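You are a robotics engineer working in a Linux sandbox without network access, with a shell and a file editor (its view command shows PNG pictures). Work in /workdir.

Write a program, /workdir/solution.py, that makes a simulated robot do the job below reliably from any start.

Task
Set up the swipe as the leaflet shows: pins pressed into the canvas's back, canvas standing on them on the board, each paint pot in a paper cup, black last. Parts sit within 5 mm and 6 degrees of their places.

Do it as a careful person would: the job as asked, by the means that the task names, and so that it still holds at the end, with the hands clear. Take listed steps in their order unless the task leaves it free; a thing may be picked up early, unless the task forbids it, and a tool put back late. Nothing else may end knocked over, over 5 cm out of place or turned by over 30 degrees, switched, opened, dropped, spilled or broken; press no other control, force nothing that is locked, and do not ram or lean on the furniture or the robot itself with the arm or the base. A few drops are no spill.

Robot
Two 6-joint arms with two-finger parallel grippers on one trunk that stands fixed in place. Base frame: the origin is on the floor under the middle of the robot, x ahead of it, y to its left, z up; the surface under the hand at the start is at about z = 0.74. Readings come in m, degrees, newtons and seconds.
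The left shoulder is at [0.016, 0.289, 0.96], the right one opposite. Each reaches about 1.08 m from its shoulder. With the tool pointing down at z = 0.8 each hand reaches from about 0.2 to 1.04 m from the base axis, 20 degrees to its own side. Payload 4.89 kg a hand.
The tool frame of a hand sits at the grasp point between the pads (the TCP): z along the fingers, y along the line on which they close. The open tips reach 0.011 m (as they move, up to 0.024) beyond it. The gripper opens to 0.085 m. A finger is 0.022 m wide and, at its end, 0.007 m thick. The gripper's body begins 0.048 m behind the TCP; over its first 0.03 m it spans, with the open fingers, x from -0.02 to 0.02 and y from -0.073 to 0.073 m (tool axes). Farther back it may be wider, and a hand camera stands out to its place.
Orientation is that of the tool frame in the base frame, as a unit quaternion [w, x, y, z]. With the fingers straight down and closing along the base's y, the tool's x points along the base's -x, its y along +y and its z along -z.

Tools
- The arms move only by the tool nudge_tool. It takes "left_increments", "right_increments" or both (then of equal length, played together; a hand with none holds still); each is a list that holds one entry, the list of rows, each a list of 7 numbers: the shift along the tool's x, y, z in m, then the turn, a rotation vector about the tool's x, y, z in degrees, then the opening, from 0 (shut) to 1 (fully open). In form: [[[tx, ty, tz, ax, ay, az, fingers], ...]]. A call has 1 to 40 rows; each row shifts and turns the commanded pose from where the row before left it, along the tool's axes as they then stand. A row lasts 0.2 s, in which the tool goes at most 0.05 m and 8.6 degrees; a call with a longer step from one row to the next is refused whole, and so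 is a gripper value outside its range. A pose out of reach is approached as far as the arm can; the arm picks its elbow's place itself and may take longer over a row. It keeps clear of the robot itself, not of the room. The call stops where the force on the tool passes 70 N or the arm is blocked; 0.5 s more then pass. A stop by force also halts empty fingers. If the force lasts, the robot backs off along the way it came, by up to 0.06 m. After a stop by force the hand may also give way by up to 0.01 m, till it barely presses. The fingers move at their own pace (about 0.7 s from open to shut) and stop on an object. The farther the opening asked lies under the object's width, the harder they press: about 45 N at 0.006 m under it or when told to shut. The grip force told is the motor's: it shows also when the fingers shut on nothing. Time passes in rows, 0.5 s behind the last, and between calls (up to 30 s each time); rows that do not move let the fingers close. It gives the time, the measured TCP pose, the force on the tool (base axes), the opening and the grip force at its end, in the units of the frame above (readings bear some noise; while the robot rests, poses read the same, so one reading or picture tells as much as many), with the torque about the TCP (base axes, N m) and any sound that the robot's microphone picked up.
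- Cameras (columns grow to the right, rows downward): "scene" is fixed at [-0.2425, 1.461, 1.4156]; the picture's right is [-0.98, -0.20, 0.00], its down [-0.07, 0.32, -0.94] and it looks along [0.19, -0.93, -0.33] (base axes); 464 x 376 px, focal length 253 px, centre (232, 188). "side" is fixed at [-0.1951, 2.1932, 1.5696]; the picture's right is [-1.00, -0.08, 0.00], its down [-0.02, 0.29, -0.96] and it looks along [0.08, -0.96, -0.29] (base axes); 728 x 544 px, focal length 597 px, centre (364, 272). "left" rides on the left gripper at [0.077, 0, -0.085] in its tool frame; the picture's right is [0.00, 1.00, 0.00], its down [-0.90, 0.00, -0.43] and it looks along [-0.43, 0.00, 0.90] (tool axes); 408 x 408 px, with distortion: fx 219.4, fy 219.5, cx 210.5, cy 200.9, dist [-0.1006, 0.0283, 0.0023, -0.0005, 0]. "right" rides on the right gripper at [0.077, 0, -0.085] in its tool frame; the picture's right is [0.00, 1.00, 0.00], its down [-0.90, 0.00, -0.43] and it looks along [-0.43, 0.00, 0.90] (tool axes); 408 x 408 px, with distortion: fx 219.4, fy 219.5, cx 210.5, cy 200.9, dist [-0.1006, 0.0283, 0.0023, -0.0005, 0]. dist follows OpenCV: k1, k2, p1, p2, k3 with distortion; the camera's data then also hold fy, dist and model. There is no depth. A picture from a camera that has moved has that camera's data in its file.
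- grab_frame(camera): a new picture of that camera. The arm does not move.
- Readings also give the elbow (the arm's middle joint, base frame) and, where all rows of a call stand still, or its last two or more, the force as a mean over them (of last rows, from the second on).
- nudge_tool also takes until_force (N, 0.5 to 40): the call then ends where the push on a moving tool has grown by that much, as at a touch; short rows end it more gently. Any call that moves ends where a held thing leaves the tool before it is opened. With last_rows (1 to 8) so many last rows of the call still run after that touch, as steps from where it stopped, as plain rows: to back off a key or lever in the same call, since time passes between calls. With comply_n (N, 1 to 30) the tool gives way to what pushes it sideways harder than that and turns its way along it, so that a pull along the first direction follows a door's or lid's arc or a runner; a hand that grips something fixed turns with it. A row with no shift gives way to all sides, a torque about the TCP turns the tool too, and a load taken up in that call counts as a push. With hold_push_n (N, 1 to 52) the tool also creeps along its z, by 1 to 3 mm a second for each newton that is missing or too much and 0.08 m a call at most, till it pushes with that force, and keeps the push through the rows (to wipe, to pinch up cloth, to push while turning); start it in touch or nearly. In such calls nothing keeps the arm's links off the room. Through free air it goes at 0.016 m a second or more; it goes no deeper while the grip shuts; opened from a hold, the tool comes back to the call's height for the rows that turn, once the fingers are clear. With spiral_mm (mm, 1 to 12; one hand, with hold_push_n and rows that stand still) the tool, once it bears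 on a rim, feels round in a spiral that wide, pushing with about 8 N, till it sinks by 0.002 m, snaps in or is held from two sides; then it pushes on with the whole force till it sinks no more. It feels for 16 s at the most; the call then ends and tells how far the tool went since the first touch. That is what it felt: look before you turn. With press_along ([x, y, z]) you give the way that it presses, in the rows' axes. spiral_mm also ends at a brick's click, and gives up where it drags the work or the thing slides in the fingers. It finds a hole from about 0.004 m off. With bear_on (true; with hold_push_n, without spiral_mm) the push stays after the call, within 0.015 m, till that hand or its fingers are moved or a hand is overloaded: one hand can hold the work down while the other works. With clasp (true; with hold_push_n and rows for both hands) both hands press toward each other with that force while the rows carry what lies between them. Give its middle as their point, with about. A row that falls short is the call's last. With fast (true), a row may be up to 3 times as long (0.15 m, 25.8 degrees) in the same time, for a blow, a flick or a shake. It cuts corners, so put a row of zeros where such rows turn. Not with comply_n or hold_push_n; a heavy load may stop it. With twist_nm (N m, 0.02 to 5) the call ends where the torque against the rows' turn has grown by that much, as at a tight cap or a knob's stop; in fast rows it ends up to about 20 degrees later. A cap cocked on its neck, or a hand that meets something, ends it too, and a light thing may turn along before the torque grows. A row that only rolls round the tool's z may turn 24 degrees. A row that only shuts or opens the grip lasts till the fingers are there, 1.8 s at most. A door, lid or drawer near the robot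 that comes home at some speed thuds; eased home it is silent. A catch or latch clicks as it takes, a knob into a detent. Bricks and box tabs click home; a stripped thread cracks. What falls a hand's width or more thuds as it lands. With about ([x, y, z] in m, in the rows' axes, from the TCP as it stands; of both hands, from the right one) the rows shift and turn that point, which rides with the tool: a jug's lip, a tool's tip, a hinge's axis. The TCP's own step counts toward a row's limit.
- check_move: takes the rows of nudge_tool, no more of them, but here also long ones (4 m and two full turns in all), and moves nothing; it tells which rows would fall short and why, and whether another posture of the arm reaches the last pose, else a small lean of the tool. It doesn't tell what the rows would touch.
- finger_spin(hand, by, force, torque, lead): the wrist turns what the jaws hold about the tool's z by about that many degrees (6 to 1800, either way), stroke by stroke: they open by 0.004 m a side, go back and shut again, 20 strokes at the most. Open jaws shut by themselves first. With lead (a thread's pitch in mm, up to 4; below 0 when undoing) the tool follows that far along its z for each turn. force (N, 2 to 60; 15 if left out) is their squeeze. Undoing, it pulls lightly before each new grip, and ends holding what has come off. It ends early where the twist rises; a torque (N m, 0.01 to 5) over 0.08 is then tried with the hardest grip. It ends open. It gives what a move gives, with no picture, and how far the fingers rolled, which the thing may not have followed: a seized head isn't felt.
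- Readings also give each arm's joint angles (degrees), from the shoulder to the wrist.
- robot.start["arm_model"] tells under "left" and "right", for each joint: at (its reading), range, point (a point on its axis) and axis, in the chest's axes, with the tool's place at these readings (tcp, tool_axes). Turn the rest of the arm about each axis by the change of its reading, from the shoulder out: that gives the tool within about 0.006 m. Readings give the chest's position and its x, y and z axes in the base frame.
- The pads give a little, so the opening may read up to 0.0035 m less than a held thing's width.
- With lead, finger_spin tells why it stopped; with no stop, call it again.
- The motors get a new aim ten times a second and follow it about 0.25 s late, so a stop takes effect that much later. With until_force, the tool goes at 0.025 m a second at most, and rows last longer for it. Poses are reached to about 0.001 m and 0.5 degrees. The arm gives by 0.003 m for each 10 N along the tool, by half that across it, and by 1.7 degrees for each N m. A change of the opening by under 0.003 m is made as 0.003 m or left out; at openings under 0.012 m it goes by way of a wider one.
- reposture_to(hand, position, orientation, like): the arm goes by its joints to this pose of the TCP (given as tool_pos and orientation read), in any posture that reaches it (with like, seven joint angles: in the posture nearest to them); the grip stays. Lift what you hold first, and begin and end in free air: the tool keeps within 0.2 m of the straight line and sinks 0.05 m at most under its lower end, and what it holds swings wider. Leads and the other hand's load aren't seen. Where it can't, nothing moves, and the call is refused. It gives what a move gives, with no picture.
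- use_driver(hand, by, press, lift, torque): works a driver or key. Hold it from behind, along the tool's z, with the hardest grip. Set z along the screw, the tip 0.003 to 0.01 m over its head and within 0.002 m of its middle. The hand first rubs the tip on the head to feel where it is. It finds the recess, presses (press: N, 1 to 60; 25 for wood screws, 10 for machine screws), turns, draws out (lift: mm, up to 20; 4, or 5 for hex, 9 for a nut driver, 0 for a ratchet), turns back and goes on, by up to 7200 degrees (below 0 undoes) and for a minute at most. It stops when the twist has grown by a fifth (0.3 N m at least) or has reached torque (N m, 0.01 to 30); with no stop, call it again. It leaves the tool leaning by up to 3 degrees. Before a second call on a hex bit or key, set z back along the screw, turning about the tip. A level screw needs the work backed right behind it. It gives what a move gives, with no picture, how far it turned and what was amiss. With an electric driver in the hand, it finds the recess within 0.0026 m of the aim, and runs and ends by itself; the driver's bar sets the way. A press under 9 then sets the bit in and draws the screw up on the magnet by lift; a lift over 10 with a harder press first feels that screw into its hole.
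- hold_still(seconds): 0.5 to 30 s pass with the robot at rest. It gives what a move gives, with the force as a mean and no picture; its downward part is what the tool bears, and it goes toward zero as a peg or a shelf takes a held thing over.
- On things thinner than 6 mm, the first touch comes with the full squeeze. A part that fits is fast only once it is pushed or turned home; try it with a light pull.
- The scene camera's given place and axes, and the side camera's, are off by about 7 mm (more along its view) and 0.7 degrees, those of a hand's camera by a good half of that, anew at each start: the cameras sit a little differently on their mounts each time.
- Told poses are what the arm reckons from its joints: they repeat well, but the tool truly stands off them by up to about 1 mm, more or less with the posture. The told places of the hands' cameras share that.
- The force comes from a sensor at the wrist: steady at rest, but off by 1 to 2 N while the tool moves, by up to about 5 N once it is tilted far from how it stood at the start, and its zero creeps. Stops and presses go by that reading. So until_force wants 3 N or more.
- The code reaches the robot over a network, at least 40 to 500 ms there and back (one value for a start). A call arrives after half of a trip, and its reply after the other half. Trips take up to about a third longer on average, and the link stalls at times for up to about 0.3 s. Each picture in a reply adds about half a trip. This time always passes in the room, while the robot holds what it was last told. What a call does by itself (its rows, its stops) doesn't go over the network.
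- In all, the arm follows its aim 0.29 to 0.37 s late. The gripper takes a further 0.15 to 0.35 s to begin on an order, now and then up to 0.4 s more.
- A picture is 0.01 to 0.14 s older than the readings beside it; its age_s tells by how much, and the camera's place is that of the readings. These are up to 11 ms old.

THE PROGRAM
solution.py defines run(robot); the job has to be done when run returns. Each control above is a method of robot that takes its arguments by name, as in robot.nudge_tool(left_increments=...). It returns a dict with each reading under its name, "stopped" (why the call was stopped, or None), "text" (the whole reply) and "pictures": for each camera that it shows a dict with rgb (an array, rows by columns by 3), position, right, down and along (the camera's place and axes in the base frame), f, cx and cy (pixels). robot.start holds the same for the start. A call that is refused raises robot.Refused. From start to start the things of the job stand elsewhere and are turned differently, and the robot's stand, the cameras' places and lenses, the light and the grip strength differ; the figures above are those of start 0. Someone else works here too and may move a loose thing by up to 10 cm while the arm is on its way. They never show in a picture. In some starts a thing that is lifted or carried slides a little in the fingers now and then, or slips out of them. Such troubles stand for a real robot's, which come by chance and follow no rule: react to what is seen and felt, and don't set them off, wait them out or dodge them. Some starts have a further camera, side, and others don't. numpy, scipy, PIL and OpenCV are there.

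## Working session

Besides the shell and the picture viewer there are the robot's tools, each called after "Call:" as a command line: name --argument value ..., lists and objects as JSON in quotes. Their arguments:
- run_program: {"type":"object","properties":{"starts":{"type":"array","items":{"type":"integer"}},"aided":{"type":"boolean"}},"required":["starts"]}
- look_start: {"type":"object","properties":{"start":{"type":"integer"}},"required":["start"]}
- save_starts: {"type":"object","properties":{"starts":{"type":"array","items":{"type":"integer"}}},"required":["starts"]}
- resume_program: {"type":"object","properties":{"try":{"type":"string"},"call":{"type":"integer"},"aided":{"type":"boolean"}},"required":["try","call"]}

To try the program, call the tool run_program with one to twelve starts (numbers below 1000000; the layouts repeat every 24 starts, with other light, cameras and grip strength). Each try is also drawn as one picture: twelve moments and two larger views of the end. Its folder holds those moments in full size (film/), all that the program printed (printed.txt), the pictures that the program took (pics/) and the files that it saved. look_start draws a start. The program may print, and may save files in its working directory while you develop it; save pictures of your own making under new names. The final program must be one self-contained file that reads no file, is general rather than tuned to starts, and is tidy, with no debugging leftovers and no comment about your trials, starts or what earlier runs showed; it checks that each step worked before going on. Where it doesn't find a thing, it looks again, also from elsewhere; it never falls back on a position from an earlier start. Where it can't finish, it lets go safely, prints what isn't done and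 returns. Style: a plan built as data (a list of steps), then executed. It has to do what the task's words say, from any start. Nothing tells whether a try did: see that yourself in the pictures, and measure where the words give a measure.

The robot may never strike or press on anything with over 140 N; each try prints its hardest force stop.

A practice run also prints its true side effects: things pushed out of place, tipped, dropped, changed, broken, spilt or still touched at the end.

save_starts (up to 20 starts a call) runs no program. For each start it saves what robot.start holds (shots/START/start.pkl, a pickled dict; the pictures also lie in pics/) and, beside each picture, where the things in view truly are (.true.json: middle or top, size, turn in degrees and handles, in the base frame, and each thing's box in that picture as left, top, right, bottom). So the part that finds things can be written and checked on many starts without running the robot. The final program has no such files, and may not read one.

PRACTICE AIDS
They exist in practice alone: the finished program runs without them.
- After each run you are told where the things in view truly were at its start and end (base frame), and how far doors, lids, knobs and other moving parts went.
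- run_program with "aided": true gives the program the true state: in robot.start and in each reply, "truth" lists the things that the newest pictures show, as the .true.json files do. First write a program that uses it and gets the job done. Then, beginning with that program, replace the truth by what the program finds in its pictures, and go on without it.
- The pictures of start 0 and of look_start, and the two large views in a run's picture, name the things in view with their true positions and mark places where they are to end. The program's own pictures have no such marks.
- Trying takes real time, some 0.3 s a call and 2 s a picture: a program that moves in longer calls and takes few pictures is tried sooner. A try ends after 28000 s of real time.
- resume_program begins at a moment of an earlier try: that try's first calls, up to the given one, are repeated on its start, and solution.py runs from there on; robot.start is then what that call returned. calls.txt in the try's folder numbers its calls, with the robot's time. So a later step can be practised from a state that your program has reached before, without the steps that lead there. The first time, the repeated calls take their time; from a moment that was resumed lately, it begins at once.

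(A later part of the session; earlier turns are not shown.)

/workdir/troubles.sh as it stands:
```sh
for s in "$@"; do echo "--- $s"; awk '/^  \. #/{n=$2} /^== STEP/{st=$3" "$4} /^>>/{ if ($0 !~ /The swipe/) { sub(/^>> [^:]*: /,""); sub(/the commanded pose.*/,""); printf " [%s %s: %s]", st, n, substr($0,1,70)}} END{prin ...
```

Call:
run_program --starts '[84,85,86,87,88,89,90,91,92,93,94,96]' --aided true

```text
start 84: the program ran to its end; ended at 776 s after 321 calls; force stops 0; side effects: none; picture: runs/043_start84/film.png
truly, at the start (base frame, m): narrow canvas middle [0.792, 0.22, 0.751], turned 0.0 degrees; small paper cup middle [0.648, -0.202, 0.768], turned 5.0 degrees; green paint pot middle [0.962, -0.145, 0.778], turned -95.0 degrees; small paper cup middle [0.663, -0.36, 0.768], turned 1.0 degrees; magenta paint pot middle [0.995, -0.309, 0.778], turned -98.0 degrees; small paper cup middle [0.794, -0.521, 0.768], turned -12.0 degrees; teal paint pot middle [0.866, -0.286, 0.778], turned 9.0 degrees; small paper cup middle [0.74, -0.279, 0.768], turned -8.0 degrees; violet paint pot middle [0.966, -0.465, 0.778], turned 133.0 degrees; small paper cup middle [0.777, -0.399, 0.768], turned -10.0 degrees; black paint pot middle [0.862, -0.417, 0.778], turned -3.0 degrees; blue push pin middle [0.657, 0.37, 0.752], turned 78.0 degrees; blue push pin middle [0.838, 0.429, 0.752], turned 43.0 degrees; blue push pin middle [1.04, 0.367, 0.752], turned 142.0 degrees; blue push pin middle [0.975, 0.016, 0.752], turned 124.0 degrees; pouring board middle [0.796, -0.04, 0.757], turned -90.0 degrees
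truly, at the end (base frame, m): narrow canvas middle [0.752, -0.04, 0.794], turned 90.0 degrees; small paper cup middle [0.864, 0.028, 0.779], turned -125.0 degrees; green paint pot middle [0.866, 0.096, 0.795], turned -85.0 degrees; small paper cup middle [0.865, -0.109, 0.779], turned -89.0 degrees; magenta paint pot middle [0.864, 0.028, 0.795], turned -48.0 degrees; small paper cup middle [0.864, -0.175, 0.779], turned 49.0 degrees; teal paint pot middle [0.865, -0.039, 0.795], turned 59.0 degrees; small paper cup middle [0.865, 0.096, 0.779], turned -7.0 degrees; violet paint pot middle [0.865, -0.109, 0.795], turned -167.0 degrees; small paper cup middle [0.865, -0.04, 0.779], turned 71.0 degrees; black paint pot middle [0.864, -0.176, 0.795], turned -3.0 degrees; blue push pin middle [0.715, -0.178, 0.774], turned -94.0 degrees; blue push pin middle [0.789, -0.179, 0.774], turned 8.0 degrees
The swipe is set up.

start 85: the program ran to its end; ended at 757 s after 314 calls; force stops 0; side effects: none; picture: runs/043_start85/film.png
truly, at the start (base frame, m): narrow canvas middle [0.825, 0.108, 0.751], turned 2.0 degrees; small paper cup middle [0.726, -0.377, 0.768], turned 23.0 degrees; green paint pot middle [1.045, -0.383, 0.778], turned -14.0 degrees; small paper cup middle [0.71, -0.474, 0.768], turned -4.0 degrees; magenta paint pot middle [0.98, -0.578, 0.778], turned 65.0 degrees; small paper cup middle [0.787, -0.562, 0.768], turned 12.0 degrees; teal paint pot middle [0.93, -0.396, 0.778], turned 0.0 degrees; small paper cup middle [0.833, -0.37, 0.768], turned 2.0 degrees; violet paint pot middle [0.761, -0.649, 0.778], turned 5.0 degrees; small paper cup middle [0.823, -0.447, 0.768], turned 3.0 degrees; black paint pot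 middle [0.982, -0.476, 0.778], turned 93.0 degrees; blue push pin middle [0.72, 0.343, 0.752], turned 114.0 degrees; blue push pin middle [0.975, 0.341, 0.752], turned 138.0 degrees; blue push pin middle [1.0, 0.275, 0.752], turned 90.0 degrees; blue push pin middle [0.82, 0.208, 0.752], turned 77.0 degrees; pouring board middle [0.846, -0.14, 0.757], turned -90.0 degrees
truly, at the end (base frame, m): narrow canvas middle [0.802, -0.14, 0.794], turned 90.0 degrees; small paper cup middle [0.915, -0.208, 0.779], turned -71.0 degrees; green paint pot middle [0.915, -0.005, 0.795], turned 16.0 degrees; small paper cup middle [0.915, -0.14, 0.779], turned -74.0 degrees; magenta paint pot middle [0.915, -0.072, 0.795], turned 123.0 degrees; small paper cup middle [0.915, -0.073, 0.779], turned -149.0 degrees; teal paint pot middle [0.915, -0.14, 0.795], turned 80.0 degrees; small paper cup middle [0.914, -0.276, 0.779], turned 1.0 degrees; violet paint pot middle [0.915, -0.207, 0.795], turned -25.0 degrees; small paper cup middle [0.915, -0.004, 0.779], turned -58.0 degrees; black paint pot middle [0.914, -0.276, 0.795], turned 153.0 degrees; blue push pin middle [0.84, -0.001, 0.774], turned -129.0 degrees; blue push pin middle [0.766, -0.001, 0.774], turned -56.0 degrees; blue push pin middle [0.764, -0.278, 0.774], turned -86.0 degrees; blue push pin middle [0.838, -0.278, 0.774], turned -88.0 degrees
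The swipe is set up.

start 86: the program ran to its end; ended at 861 s after 339 calls; force stops 0; side effects: none; picture: runs/043_start86/film.png
truly, at the start (base frame, m): narrow canvas middle [0.783, 0.32, 0.751], turned 2.0 degrees; small paper cup middle [0.684, -0.198, 0.768], turned -3.0 degrees; green paint pot middle [0.961, -0.177, 0.778], turned 14.0 degrees; small paper cup middle [0.646, -0.281, 0.768], turned 8.0 degrees; magenta paint pot middle [0.936, -0.321, 0.778], turned 25.0 degrees; small paper cup middle [0.658, -0.395, 0.768], turned 21.0 degrees; teal paint pot middle [0.979, -0.029, 0.778], turned -47.0 degrees; small paper cup middle [0.784, -0.166, 0.768], turned 10.0 degrees; violet paint pot middle [0.816, -0.38, 0.778], turned -72.0 degrees; small paper cup middle [0.758, -0.278, 0.768], turned 2.0 degrees; black paint pot middle [0.869, -0.2, 0.778], turned 14.0 degrees; blue push pin middle [0.631, 0.125, 0.752], turned 157.0 degrees; blue push pin middle [0.82, 0.405, 0.752], turned -141.0 degrees; blue push pin middle [0.883, 0.573, 0.752], turned 70.0 degrees; blue push pin middle [0.888, 0.458, 0.757], turned -37.0 degrees; pin block middle [0.785, 0.455, 0.75], turned -89.0 degrees
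truly, at the end (base frame, m): narrow canvas middle [0.752, 0.061, 0.794], turned 90.0 degrees; small paper cup middle [0.865, -0.076, 0.779], turned -112.0 degrees; green paint pot middle [0.864, 0.195, 0.795], turned 4.0 degrees; small paper cup middle [0.865, 0.127, 0.779], turned -143.0 degrees; magenta paint pot middle [0.865, 0.128, 0.795], turned 95.0 degrees; small paper cup middle [0.865, 0.195, 0.779], turned -98.0 degrees; teal paint pot middle [0.865, 0.06, 0.795], turned -7.0 degrees; small paper cup middle [0.865, -0.008, 0.779], turned -62.0 degrees; violet paint pot middle [0.865, -0.008, 0.795], turned -2.0 degrees; small paper cup middle [0.865, 0.06, 0.779], turned 82.0 degrees; black paint pot middle [0.865, -0.076, 0.795], turned 64.0 degrees; blue push pin middle [0.714, 0.199, 0.774], turned -82.0 degrees; blue push pin middle [0.788, 0.2, 0.774], turned -99.0 degrees; blue push pin middle [0.716, -0.078, 0.774], turned 156.0 degrees; blue push pin middle [0.79, -0.077, 0.774], turned 149.0 degrees; pin block middle [0.785, 0.455, 0.75], turned -89.0 degrees
The swipe is set up.

start 87: the program ran to its end; ended at 863 s after 346 calls; force stops 0; side effects: none; picture: runs/043_start87/film.png
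truly, at the start (base frame, m): narrow canvas middle [0.846, 0.169, 0.751], turned -1.0 degrees; small paper cup middle [0.744, -0.337, 0.768], turned 5.0 degrees; green paint pot middle [1.023, -0.157, 0.778], turned -127.0 degrees; small paper cup middle [0.711, -0.426, 0.768], turned 15.0 degrees; magenta paint pot middle [1.065, -0.347, 0.778], turned -120.0 degrees; small paper cup middle [0.752, -0.544, 0.768], turned -27.0 degrees; teal paint pot middle [0.912, -0.324, 0.778], turned 0.0 degrees; small paper cup middle [0.833, -0.323, 0.768], turned 14.0 degrees; violet paint pot middle [0.849, -0.585, 0.778], turned -95.0 degrees; small paper cup middle [0.827, -0.433, 0.768], turned -16.0 degrees; black paint pot middle [0.952, -0.404, 0.778], turned 13.0 degrees; blue push pin middle [0.965, 0.288, 0.752], turned 109.0 degrees; blue push pin middle [0.688, 0.416, 0.752], turned 140.0 degrees; blue push pin middle [1.05, 0.038, 0.752], turned -7.0 degrees; blue push pin middle [1.02, -0.05, 0.752], turned -146.0 degrees
truly, at the end (base frame, m): narrow canvas middle [0.802, -0.09, 0.794], turned 90.0 degrees; small paper cup middle [0.916, -0.021, 0.779], turned -146.0 degrees; green paint pot middle [0.915, 0.047, 0.795], turned -117.0 degrees; small paper cup middle [0.915, -0.158, 0.779], turned -95.0 degrees; magenta paint pot middle [0.915, -0.022, 0.795], turned -80.0 degrees; small paper cup middle [0.916, -0.089, 0.779], turned -95.0 degrees; teal paint pot middle [0.916, -0.09, 0.795], turned 100.0 degrees; small paper cup middle [0.915, -0.225, 0.779], turned 52.0 degrees; violet paint pot middle [0.915, -0.158, 0.795], turned -24.0 degrees; small paper cup middle [0.915, 0.047, 0.779], turned -16.0 degrees; black paint pot middle [0.915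, -0.225, 0.795], turned 73.0 degrees; blue push pin middle [0.765, 0.049, 0.774], turned -68.0 degrees; blue push pin middle [0.839, -0.228, 0.774], turned 176.0 degrees; blue push pin middle [0.765, -0.228, 0.774], turned -124.0 degrees
The swipe is set up.

start 88: the program ran to its end; ended at 1120 s after 371 calls; force stops 0; side effects: none; picture: runs/043_start88/film.png
truly, at the start (base frame, m): narrow canvas middle [0.836, 0.288, 0.751], turned 5.0 degrees; small paper cup middle [0.693, -0.246, 0.768], turned -4.0 degrees; green paint pot middle [1.066, -0.198, 0.778], turned 7.0 degrees; small paper cup middle [0.705, -0.324, 0.768], turned 9.0 degrees; magenta paint pot middle [1.037, -0.288, 0.778], turned 72.0 degrees; small paper cup middle [0.725, -0.451, 0.768], turned 15.0 degrees; teal paint pot middle [0.942, -0.216, 0.778], turned -7.0 degrees; small paper cup middle [0.844, -0.229, 0.768], turned 5.0 degrees; violet paint pot middle [0.844, -0.431, 0.778], turned 151.0 degrees; small paper cup middle [0.834, -0.304, 0.768], turned -9.0 degrees; black paint pot middle [0.932, -0.369, 0.778], turned 5.0 degrees; blue push pin middle [0.687, 0.045, 0.752], turned 165.0 degrees; blue push pin middle [0.716, 0.422, 0.752], turned 135.0 degrees; blue push pin middle [0.825, 0.482, 0.752], turned 81.0 degrees; blue push pin middle [0.972, 0.474, 0.752], turned -109.0 degrees; pouring board middle [0.846, 0.01, 0.757], turned -90.0 degrees
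truly, at the end (base frame, m): narrow canvas middle [0.802, 0.01, 0.794], turned 90.0 degrees; small paper cup middle [0.914, 0.011, 0.78], turned -114.0 degrees; green paint pot middle [1.12, -0.217, 0.778], turned 7.0 degrees; small paper cup middle [0.914, 0.077, 0.78], turned -42.0 degrees; magenta paint pot middle [0.811, -0.289, 0.778], turned 72.0 degrees; small paper cup middle [0.914, 0.146, 0.78], turned -97.0 degrees; teal paint pot middle [0.942, -0.216, 0.778], turned -7.0 degrees; small paper cup middle [0.915, -0.125, 0.78], turned 48.0 degrees; violet paint pot middle [0.844, -0.431, 0.778], turned 151.0 degrees; small paper cup middle [0.915, -0.057, 0.78], turned 132.0 degrees; black paint pot middle [0.932, -0.369, 0.778], turned 5.0 degrees; blue push pin middle [0.839, -0.128, 0.774], turned -134.0 degrees; blue push pin middle [0.839, 0.149, 0.774], turned -41.0 degrees; blue push pin middle [0.765, -0.128, 0.774], turned 153.0 degrees
Not done:

start 89: the program ran to its end; ended at 1305 s after 461 calls; force stops 0; side effects: none; picture: runs/043_start89/film.png
truly, at the start (base frame, m): narrow canvas middle [0.793, 0.322, 0.751], turned 7.0 degrees; small paper cup middle [0.643, -0.173, 0.768], turned -2.0 degrees; green paint pot middle [0.946, -0.189, 0.778], turned -152.0 degrees; small paper cup middle [0.666, -0.278, 0.768], turned -11.0 degrees; magenta paint pot middle [1.112, -0.276, 0.778], turned -163.0 degrees; small paper cup middle [0.705, -0.364, 0.768], turned -24.0 degrees; teal paint pot middle [0.849, -0.203, 0.778], turned 0.0 degrees; small paper cup middle [0.74, -0.179, 0.768], turned -18.0 degrees; violet paint pot middle [0.801, -0.376, 0.778], turned -160.0 degrees; small paper cup middle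 [0.747, -0.263, 0.768], turned -2.0 degrees; black paint pot middle [0.863, -0.284, 0.778], turned 0.0 degrees; blue push pin middle [0.97, 0.46, 0.752], turned 140.0 degrees; blue push pin middle [0.944, 0.193, 0.752], turned 107.0 degrees; blue push pin middle [0.903, 0.433, 0.752], turned 21.0 degrees; blue push pin middle [0.893, 0.522, 0.752], turned 54.0 degrees; pouring board middle [0.796, 0.06, 0.757], turned -90.0 degrees
truly, at the end (base frame, m): narrow canvas middle [0.752, 0.06, 0.794], turned 90.0 degrees; small paper cup middle [0.865, 0.128, 0.779], turned -142.0 degrees; green paint pot middle [0.864, 0.197, 0.795], turned -82.0 degrees; small paper cup middle [0.864, 0.06, 0.779], turned -110.0 degrees; magenta paint pot middle [0.865, 0.127, 0.795], turned -113.0 degrees; small paper cup middle [0.865, -0.076, 0.779], turned -103.0 degrees; teal paint pot middle [0.864, 0.061, 0.795], turned 121.0 degrees; small paper cup middle [0.864, 0.197, 0.779], turned -97.0 degrees; violet paint pot middle [0.864, -0.009, 0.795], turned -90.0 degrees; small paper cup middle [0.865, -0.009, 0.779], turned 77.0 degrees; black paint pot middle [0.866, -0.076, 0.795], turned 51.0 degrees; blue push pin middle [0.716, 0.199, 0.774], turned -85.0 degrees; blue push pin middle [0.788, -0.079, 0.774], turned 141.0 degrees; blue push pin middle [0.714, -0.078, 0.774], turned 162.0 degrees; blue push pin middle [0.79, 0.198, 0.774], turned 84.0 degrees; pin block middle [0.797, 0.45, 0.75], turned -90.0 degrees
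The swipe is set up.

start 90: the program ran to its end; ended at 998 s after 362 calls; force stops 0; side effects: none; picture: runs/043_start90/film.png
truly, at the start (base frame, m): narrow canvas middle [0.872, 0.206, 0.751], turned -2.0 degrees; small paper cup middle [0.701, -0.299, 0.768], turned -19.0 degrees; green paint pot middle [1.0, -0.296, 0.778], turned 81.0 degrees; small paper cup middle [0.717, -0.379, 0.768], turned 2.0 degrees; magenta paint pot middle [1.126, -0.409, 0.778], turned -26.0 degrees; small paper cup middle [0.73, -0.503, 0.768], turned 1.0 degrees; teal paint pot middle [0.91, -0.274, 0.778], turned -3.0 degrees; small paper cup middle [0.786, -0.264, 0.768], turned 3.0 degrees; violet paint pot middle [0.847, -0.534, 0.778], turned -139.0 degrees; small paper cup middle [0.796, -0.384, 0.768], turned 9.0 degrees; black paint pot middle [0.905, -0.357, 0.778], turned -5.0 degrees; blue push pin middle [0.696, 0.397, 0.752], turned 157.0 degrees; blue push pin middle [0.919, 0.401, 0.752], turned 40.0 degrees; blue push pin middle [0.858, 0.304, 0.752], turned 42.0 degrees; blue push pin middle [1.068, 0.301, 0.752], turned 53.0 degrees; pin block middle [0.847, 0.35, 0.75], turned -90.0 degrees
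truly, at the end (base frame, m): narrow canvas middle [0.802, -0.04, 0.794], turned 90.0 degrees; small paper cup middle [0.914, -0.039, 0.779], turned -29.0 degrees; green paint pot middle [0.915, 0.098, 0.795], turned 169.0 degrees; small paper cup middle [0.914, -0.176, 0.779], turned -108.0 degrees; magenta paint pot middle [0.914, 0.028, 0.795], turned 34.0 degrees; small paper cup middle [0.915, 0.098, 0.779], turned -76.0 degrees; teal paint pot middle [0.914, -0.039, 0.795], turned -3.0 degrees; small paper cup middle [0.915, -0.108, 0.779], turned 4.0 degrees; violet paint pot middle [0.915, -0.108, 0.795], turned -78.0 degrees; small paper cup middle [0.914, 0.028, 0.779], turned 49.0 degrees; black paint pot middle [0.913, -0.176, 0.795], turned 23.0 degrees; blue push pin middle [0.765, 0.099, 0.774], turned -62.0 degrees; blue push pin middle [0.839, -0.179, 0.774], turned -158.0 degrees; blue push pin middle [0.765, -0.178, 0.774], turned -86.0 degrees; blue push pin middle [0.839, 0.098, 0.774], turned -98.0 degrees
The swipe is set up.

start 91: the program ran to its end; ended at 847 s after 339 calls; force stops 0; side effects: none; picture: runs/043_start91/film.png
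truly, at the start (base frame, m): narrow canvas middle [0.862, 0.259, 0.751], turned -1.0 degrees; small paper cup middle [0.71, -0.232, 0.768], turned -22.0 degrees; green paint pot middle [1.039, -0.165, 0.778], turned 26.0 degrees; small paper cup middle [0.738, -0.34, 0.768], turned 2.0 degrees; magenta paint pot middle [1.015, -0.275, 0.778], turned 83.0 degrees; small paper cup middle [0.807, -0.449, 0.768], turned -1.0 degrees; teal paint pot middle [0.901, -0.221, 0.778], turned 3.0 degrees; small paper cup middle [0.815, -0.232, 0.768], turned -20.0 degrees; violet paint pot middle [1.012, -0.413, 0.778], turned -87.0 degrees; small paper cup middle [0.826, -0.332, 0.768], turned -14.0 degrees; black paint pot middle [0.917, -0.359, 0.778], turned 25.0 degrees; blue push pin middle [0.706, 0.139, 0.752], turned 93.0 degrees; blue push pin middle [0.728, 0.398, 0.752], turned 73.0 degrees; blue push pin middle [1.011, 0.422, 0.752], turned 77.0 degrees; blue push pin middle [0.926, 0.386, 0.77], turned -17.0 degrees; pouring board middle [0.846, 0.01, 0.757], turned -90.0 degrees
truly, at the end (base frame, m): narrow canvas middle [0.802, 0.01, 0.794], turned 90.0 degrees; small paper cup middle [0.914, 0.011, 0.779], turned -131.0 degrees; green paint pot middle [0.915, 0.147, 0.795], turned 45.0 degrees; small paper cup middle [0.914, 0.078, 0.779], turned -98.0 degrees; magenta paint pot middle [0.915, 0.078, 0.795], turned 102.0 degrees; small paper cup middle [0.915, -0.126, 0.779], turned 72.0 degrees; teal paint pot middle [0.914, 0.01, 0.795], turned 18.0 degrees; small paper cup middle [0.915, 0.147, 0.779], turned -22.0 degrees; violet paint pot middle [0.914, -0.057, 0.795], turned -27.0 degrees; small paper cup middle [0.913, -0.058, 0.779], turned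 35.0 degrees; black paint pot middle [0.914, -0.126, 0.795], turned 85.0 degrees; blue push pin middle [0.839, -0.128, 0.774], turned -104.0 degrees; blue push pin middle [0.839, 0.149, 0.774], turned -97.0 degrees; blue push pin middle [0.765, -0.128, 0.774], turned 180.0 degrees; blue push pin middle [0.765, 0.149, 0.774], turned 107.0 degrees
The swipe is set up.

start 92: the program ran to its end; ended at 807 s after 320 calls; force stops 0; side effects: none; picture: runs/043_start92/film.png
truly, at the start (base frame, m): narrow canvas middle [0.843, 0.265, 0.751], turned 0.0 degrees; small paper cup middle [0.718, -0.22, 0.768], turned 13.0 degrees; green paint pot middle [1.008, -0.157, 0.778], turned 15.0 degrees; small paper cup middle [0.728, -0.323, 0.768], turned 27.0 degrees; magenta paint pot middle [0.928, -0.439, 0.778], turned 133.0 degrees; small paper cup middle [0.821, -0.422, 0.768], turned -17.0 degrees; teal paint pot middle [0.965, -0.246, 0.778], turned 7.0 degrees; small paper cup middle [0.845, -0.249, 0.768], turned -3.0 degrees; violet paint pot middle [0.738, -0.489, 0.778], turned -96.0 degrees; small paper cup middle [0.82, -0.334, 0.768], turned 16.0 degrees; black paint pot middle [0.958, -0.348, 0.778], turned 3.0 degrees; blue push pin middle [0.814, 0.361, 0.77], turned -76.0 degrees; blue push pin middle [0.755, 0.495, 0.752], turned -147.0 degrees; blue push pin middle [1.078, 0.267, 0.752], turned 85.0 degrees; blue push pin middle [1.074, 0.389, 0.752], turned 171.0 degrees; pouring board middle [0.846, 0.01, 0.757], turned -90.0 degrees
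truly, at the end (base frame, m): narrow canvas middle [0.802, 0.01, 0.794], turned 90.0 degrees; small paper cup middle [0.916, 0.01, 0.779], turned -136.0 degrees; green paint pot middle [0.915, 0.145, 0.795], turned 25.0 degrees; small paper cup middle [0.916, 0.077, 0.779], turned -64.0 degrees; magenta paint pot middle [0.915, 0.077, 0.795], turned 162.0 degrees; small paper cup middle [0.915, 0.145, 0.779], turned 113.0 degrees; teal paint pot middle [0.916, 0.01, 0.795], turned 77.0 degrees; small paper cup middle [0.915, -0.127, 0.779], turned 37.0 degrees; violet paint pot middle [0.916, -0.059, 0.795], turned -176.0 degrees; small paper cup middle [0.916, -0.058, 0.779], turned 35.0 degrees; black paint pot middle [0.915, -0.127, 0.795], turned 63.0 degrees; blue push pin middle [0.765, -0.128, 0.774], turned 171.0 degrees; blue push pin middle [0.839, -0.128, 0.774], turned -102.0 degrees
The swipe is set up.

start 93: the program ran to its end; ended at 952 s after 381 calls; force stops 0; side effects: none; picture: runs/043_start93/film.png
truly, at the start (base frame, m): narrow canvas middle [0.784, 0.27, 0.751], turned 1.0 degrees; small paper cup middle [0.679, -0.243, 0.768], turned 13.0 degrees; green paint pot middle [0.957, -0.244, 0.778], turned 85.0 degrees; small paper cup middle [0.665, -0.322, 0.768], turned 7.0 degrees; magenta paint pot middle [1.031, -0.373, 0.778], turned 122.0 degrees; small paper cup middle [0.821, -0.448, 0.768], turned -1.0 degrees; teal paint pot middle [0.865, -0.236, 0.778], turned -130.0 degrees; small paper cup middle [0.77, -0.227, 0.768], turned 16.0 degrees; violet paint pot middle [0.907, -0.502, 0.778], turned -180.0 degrees; small paper cup middle [0.768, -0.313, 0.768], turned 15.0 degrees; black paint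 pot middle [0.854, -0.353, 0.778], turned -20.0 degrees; blue push pin middle [0.729, 0.49, 0.752], turned 167.0 degrees; blue push pin middle [0.63, 0.096, 0.752], turned 130.0 degrees; blue push pin middle [0.843, 0.351, 0.752], turned -116.0 degrees; blue push pin middle [0.893, 0.51, 0.752], turned 157.0 degrees; pin block middle [0.797, 0.4, 0.75], turned -90.0 degrees
truly, at the end (base frame, m): narrow canvas middle [0.752, 0.01, 0.794], turned 90.0 degrees; small paper cup middle [0.864, 0.146, 0.779], turned 5.0 degrees; green paint pot middle [0.864, 0.146, 0.795], turned 95.0 degrees; small paper cup middle [0.865, -0.058, 0.779], turned 57.0 degrees; magenta paint pot middle [0.864, 0.079, 0.795], turned -178.0 degrees; small paper cup middle [0.864, -0.126, 0.779], turned 67.0 degrees; teal paint pot middle [0.864, 0.011, 0.795], turned -90.0 degrees; small paper cup middle [0.864, 0.079, 0.779], turned 132.0 degrees; violet paint pot middle [0.865, -0.059, 0.795], turned -43.0 degrees; small paper cup middle [0.864, 0.011, 0.779], turned 94.0 degrees; black paint pot middle [0.864, -0.126, 0.795], turned 40.0 degrees; blue push pin middle [0.714, 0.149, 0.774], turned -88.0 degrees; blue push pin middle [0.788, 0.149, 0.774], turned -94.0 degrees; blue push pin middle [0.789, -0.128, 0.774], turned -58.0 degrees; blue push pin middle [0.715, -0.128, 0.774], turned 171.0 degrees; pin block middle [0.797, 0.4, 0.75], turned -90.0 degrees
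The swipe is set up.

start 94: the program ran to its end; ended at 907 s after 361 calls; force stops 0; side effects: none; picture: runs/043_start94/film.png
truly, at the start (base frame, m): narrow canvas middle [0.832, 0.236, 0.751], turned -6.0 degrees; small paper cup middle [0.674, -0.269, 0.768], turned 28.0 degrees; green paint pot middle [0.96, -0.277, 0.778], turned 28.0 degrees; small paper cup middle [0.659, -0.387, 0.768], turned 2.0 degrees; magenta paint pot middle [1.092, -0.376, 0.778], turned 21.0 degrees; small paper cup middle [0.722, -0.466, 0.768], turned -4.0 degrees; teal paint pot middle [0.854, -0.297, 0.778], turned -170.0 degrees; small paper cup middle [0.769, -0.269, 0.768], turned -15.0 degrees; violet paint pot middle [0.7, -0.55, 0.778], turned 64.0 degrees; small paper cup middle [0.769, -0.365, 0.768], turned -19.0 degrees; black paint pot middle [0.866, -0.39, 0.778], turned -21.0 degrees; blue push pin middle [0.637, 0.024, 0.752], turned -143.0 degrees; blue push pin middle [0.91, 0.421, 0.757], turned 28.0 degrees; blue push pin middle [0.952, 0.019, 0.752], turned 171.0 degrees; blue push pin middle [0.979, 0.127, 0.752], turned 144.0 degrees
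truly, at the end (base frame, m): narrow canvas middle [0.752, -0.04, 0.794], turned 90.0 degrees; small paper cup middle [0.864, -0.04, 0.779], turned -109.0 degrees; green paint pot middle [0.865, 0.096, 0.795], turned 58.0 degrees; small paper cup middle [0.864, 0.028, 0.779], turned -117.0 degrees; magenta paint pot middle [0.864, 0.028, 0.795], turned 81.0 degrees; small paper cup middle [0.865, 0.096, 0.779], turned 98.0 degrees; teal paint pot middle [0.865, -0.04, 0.795], turned -170.0 degrees; small paper cup middle [0.865, -0.107, 0.779], turned -65.0 degrees; violet paint pot middle [0.865, -0.107, 0.795], turned -6.0 degrees; small paper cup middle [0.865, -0.176, 0.779], turned 42.0 degrees; black paint pot middle [0.864, -0.176, 0.795], turned 38.0 degrees; blue push pin middle [0.716, 0.098, 0.774], turned -85.0 degrees; blue push pin middle [0.715, -0.179, 0.774], turned -128.0 degrees; blue push pin middle [0.79, 0.098, 0.774], turned -53.0 degrees; blue push pin middle [0.789, -0.179, 0.774], turned -99.0 degrees
The swipe is set up.

start 96: the program ran to its end; ended at 762 s after 312 calls; force stops 0; side effects: none; picture: runs/043_start96/film.png
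truly, at the start (base frame, m): narrow canvas middle [0.791, 0.125, 0.751], turned 2.0 degrees; small paper cup middle [0.671, -0.373, 0.768], turned 30.0 degrees; green paint pot middle [0.867, -0.389, 0.778], turned 8.0 degrees; small paper cup middle [0.668, -0.463, 0.768], turned -8.0 degrees; magenta paint pot middle [1.085, -0.479, 0.778], turned 164.0 degrees; small paper cup middle [0.65, -0.586, 0.768], turned -18.0 degrees; teal paint pot middle [0.987, -0.301, 0.778], turned 106.0 degrees; small paper cup middle [0.774, -0.378, 0.768], turned 24.0 degrees; violet paint pot middle [0.794, -0.622, 0.778], turned -32.0 degrees; small paper cup middle [0.806, -0.474, 0.768], turned -16.0 degrees; black paint pot middle [0.914, -0.474, 0.778], turned -4.0 degrees; blue push pin middle [0.769, 0.328, 0.752], turned 136.0 degrees; blue push pin middle [0.663, 0.333, 0.752], turned 69.0 degrees; blue push pin middle [0.951, 0.306, 0.752], turned 69.0 degrees; blue push pin middle [0.979, 0.052, 0.752], turned -167.0 degrees; pin block middle [0.797, 0.25, 0.75], turned -90.0 degrees
truly, at the end (base frame, m): narrow canvas middle [0.752, -0.138, 0.794], turned 90.0 degrees; small paper cup middle [0.865, -0.14, 0.779], turned -40.0 degrees; green paint pot middle [0.864, -0.004, 0.795], turned 8.0 degrees; small paper cup middle [0.865, -0.071, 0.779], turned -47.0 degrees; magenta paint pot middle [0.865, -0.072, 0.795], turned -136.0 degrees; small paper cup middle [0.864, -0.005, 0.779], turned 123.0 degrees; teal paint pot middle [0.865, -0.139, 0.795], turned 156.0 degrees; small paper cup middle [0.865, -0.208, 0.779], turned -5.0 degrees; violet paint pot middle [0.864, -0.208, 0.795], turned -82.0 degrees; small paper cup middle [0.865, -0.275, 0.779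], turned 34.0 degrees; black paint pot middle [0.864, -0.276, 0.795], turned 56.0 degrees; blue push pin middle [0.715, 0.0, 0.774], turned -78.0 degrees; blue push pin middle [0.789, 0.0, 0.774], turned -66.0 degrees; blue push pin middle [0.714, -0.277, 0.774], turned -168.0 degrees; blue push pin middle [0.788, -0.277, 0.774], turned -150.0 degrees
The swipe is set up.
```

```bash
cd /workdir && sh troubles.sh $(ls runs | grep ^043); grep -n "STEP\|>>" runs/043_start88/log.txt | tail -30
```

```text
--- 043_start84

--- 043_start85

--- 043_start86
 [pin 4 #105: there is no room to put the pin down]
--- 043_start87

--- 043_start88
 [pin 1 #36: the pin doesn't go in] [pin 1 #58: the pin doesn't go in] [pin 2 #106: the pin has slid in the fingers] [green pot #322: the pot is no longer where it was] [green pot #328: the pot is no longer where it was] [green pot #347: there is no way to take the pot] [green pot #351: there is no way to take the pot] [green pot #355: there is no way to take the pot] [green pot #359: there is no way to take the pot] [green pot #363: there is no way to take the pot] [green pot #367: there is no way to take the pot] [green pot #371: green pot in its cup; magenta pot in its cup; teal pot in its cup; vio]
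--- 043_start89
 [pin 2 #75: the pin has slipped out] [pin 3 #144: the pin has slipped out] [pin 4 #204: the pin is no longer where it was]
--- 043_start90
 [canvas standing #131: the left arm didn't get through: stopped in row 5 (left hand): the hel] [canvas standing #132: the canvas has slipped out] [cup 2 #194: the cup has slipped out] [black pot #335: the pot has slipped out]
--- 043_start91

--- 043_start92

--- 043_start93
 [pin 3 #63: the pin has slipped out] [cup 4 #223: the cup doesn't go into its place] [cup 4 #236: the cup is no longer where it was] [violet pot #323: the pot has slipped out]
--- 043_start94
 [pin 3 #78: there is no room to put the pin down]
--- 043_start96

92:>> pin 1 pressed into the canvas: the pin doesn't go in
109:== STEP pin 1 pressed into the canvas #69 real 251 cpu 11
134:== STEP pin 2 pressed into the canvas #85 real 308 cpu 13
168:>> pin 2 pressed into the canvas: the pin has slid in the fingers
184:== STEP pin 2 pressed into the canvas #117 real 416 cpu 16
210:== STEP pin 3 pressed into the canvas #134 real 474 cpu 18
252:== STEP pin 4 pressed into the canvas #162 real 586 cpu 22
294:== STEP canvas standing on the board #190 real 696 cpu 25
336:== STEP cup 1 in the rack #222 real 877 cpu 25
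375:== STEP cup 2 in the rack #249 real 975 cpu 38
405:== STEP cup 3 in the rack #269 real 1035 cpu 40
428:== STEP cup 4 in the rack #284 real 1077 cpu 42
451:== STEP cup 5 in the rack #299 real 1128 cpu 44
482:== STEP green pot in its cup #319 real 1198 cpu 46
490:>> green pot in its cup: the pot is no longer where it was
494:== STEP green pot in its cup #325 real 1218 cpu 47
499:>> green pot in its cup: the pot is no longer where it was
503:== STEP green pot in its cup #331 real 1234 cpu 49
528:>> green pot in its cup: there is no way to take the pot
532:== STEP green pot in its cup #350 real 1283 cpu 52
537:>> green pot in its cup: there is no way to take the pot
541:== STEP green pot in its cup #354 real 1295 cpu 53
546:>> green pot in its cup: there is no way to take the pot
550:== STEP green pot in its cup #358 real 1308 cpu 54
555:>> green pot in its cup: there is no way to take the pot
559:== STEP green pot in its cup #362 real 1321 cpu 55
564:>> green pot in its cup: there is no way to take the pot
568:== STEP green pot in its cup #366 real 1334 cpu 56
573:>> green pot in its cup: there is no way to take the pot
578:>> Not done: green pot in its cup; magenta pot in its cup; teal pot in its cup; violet pot in its cup; black pot in its cup; set-up looked over
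```

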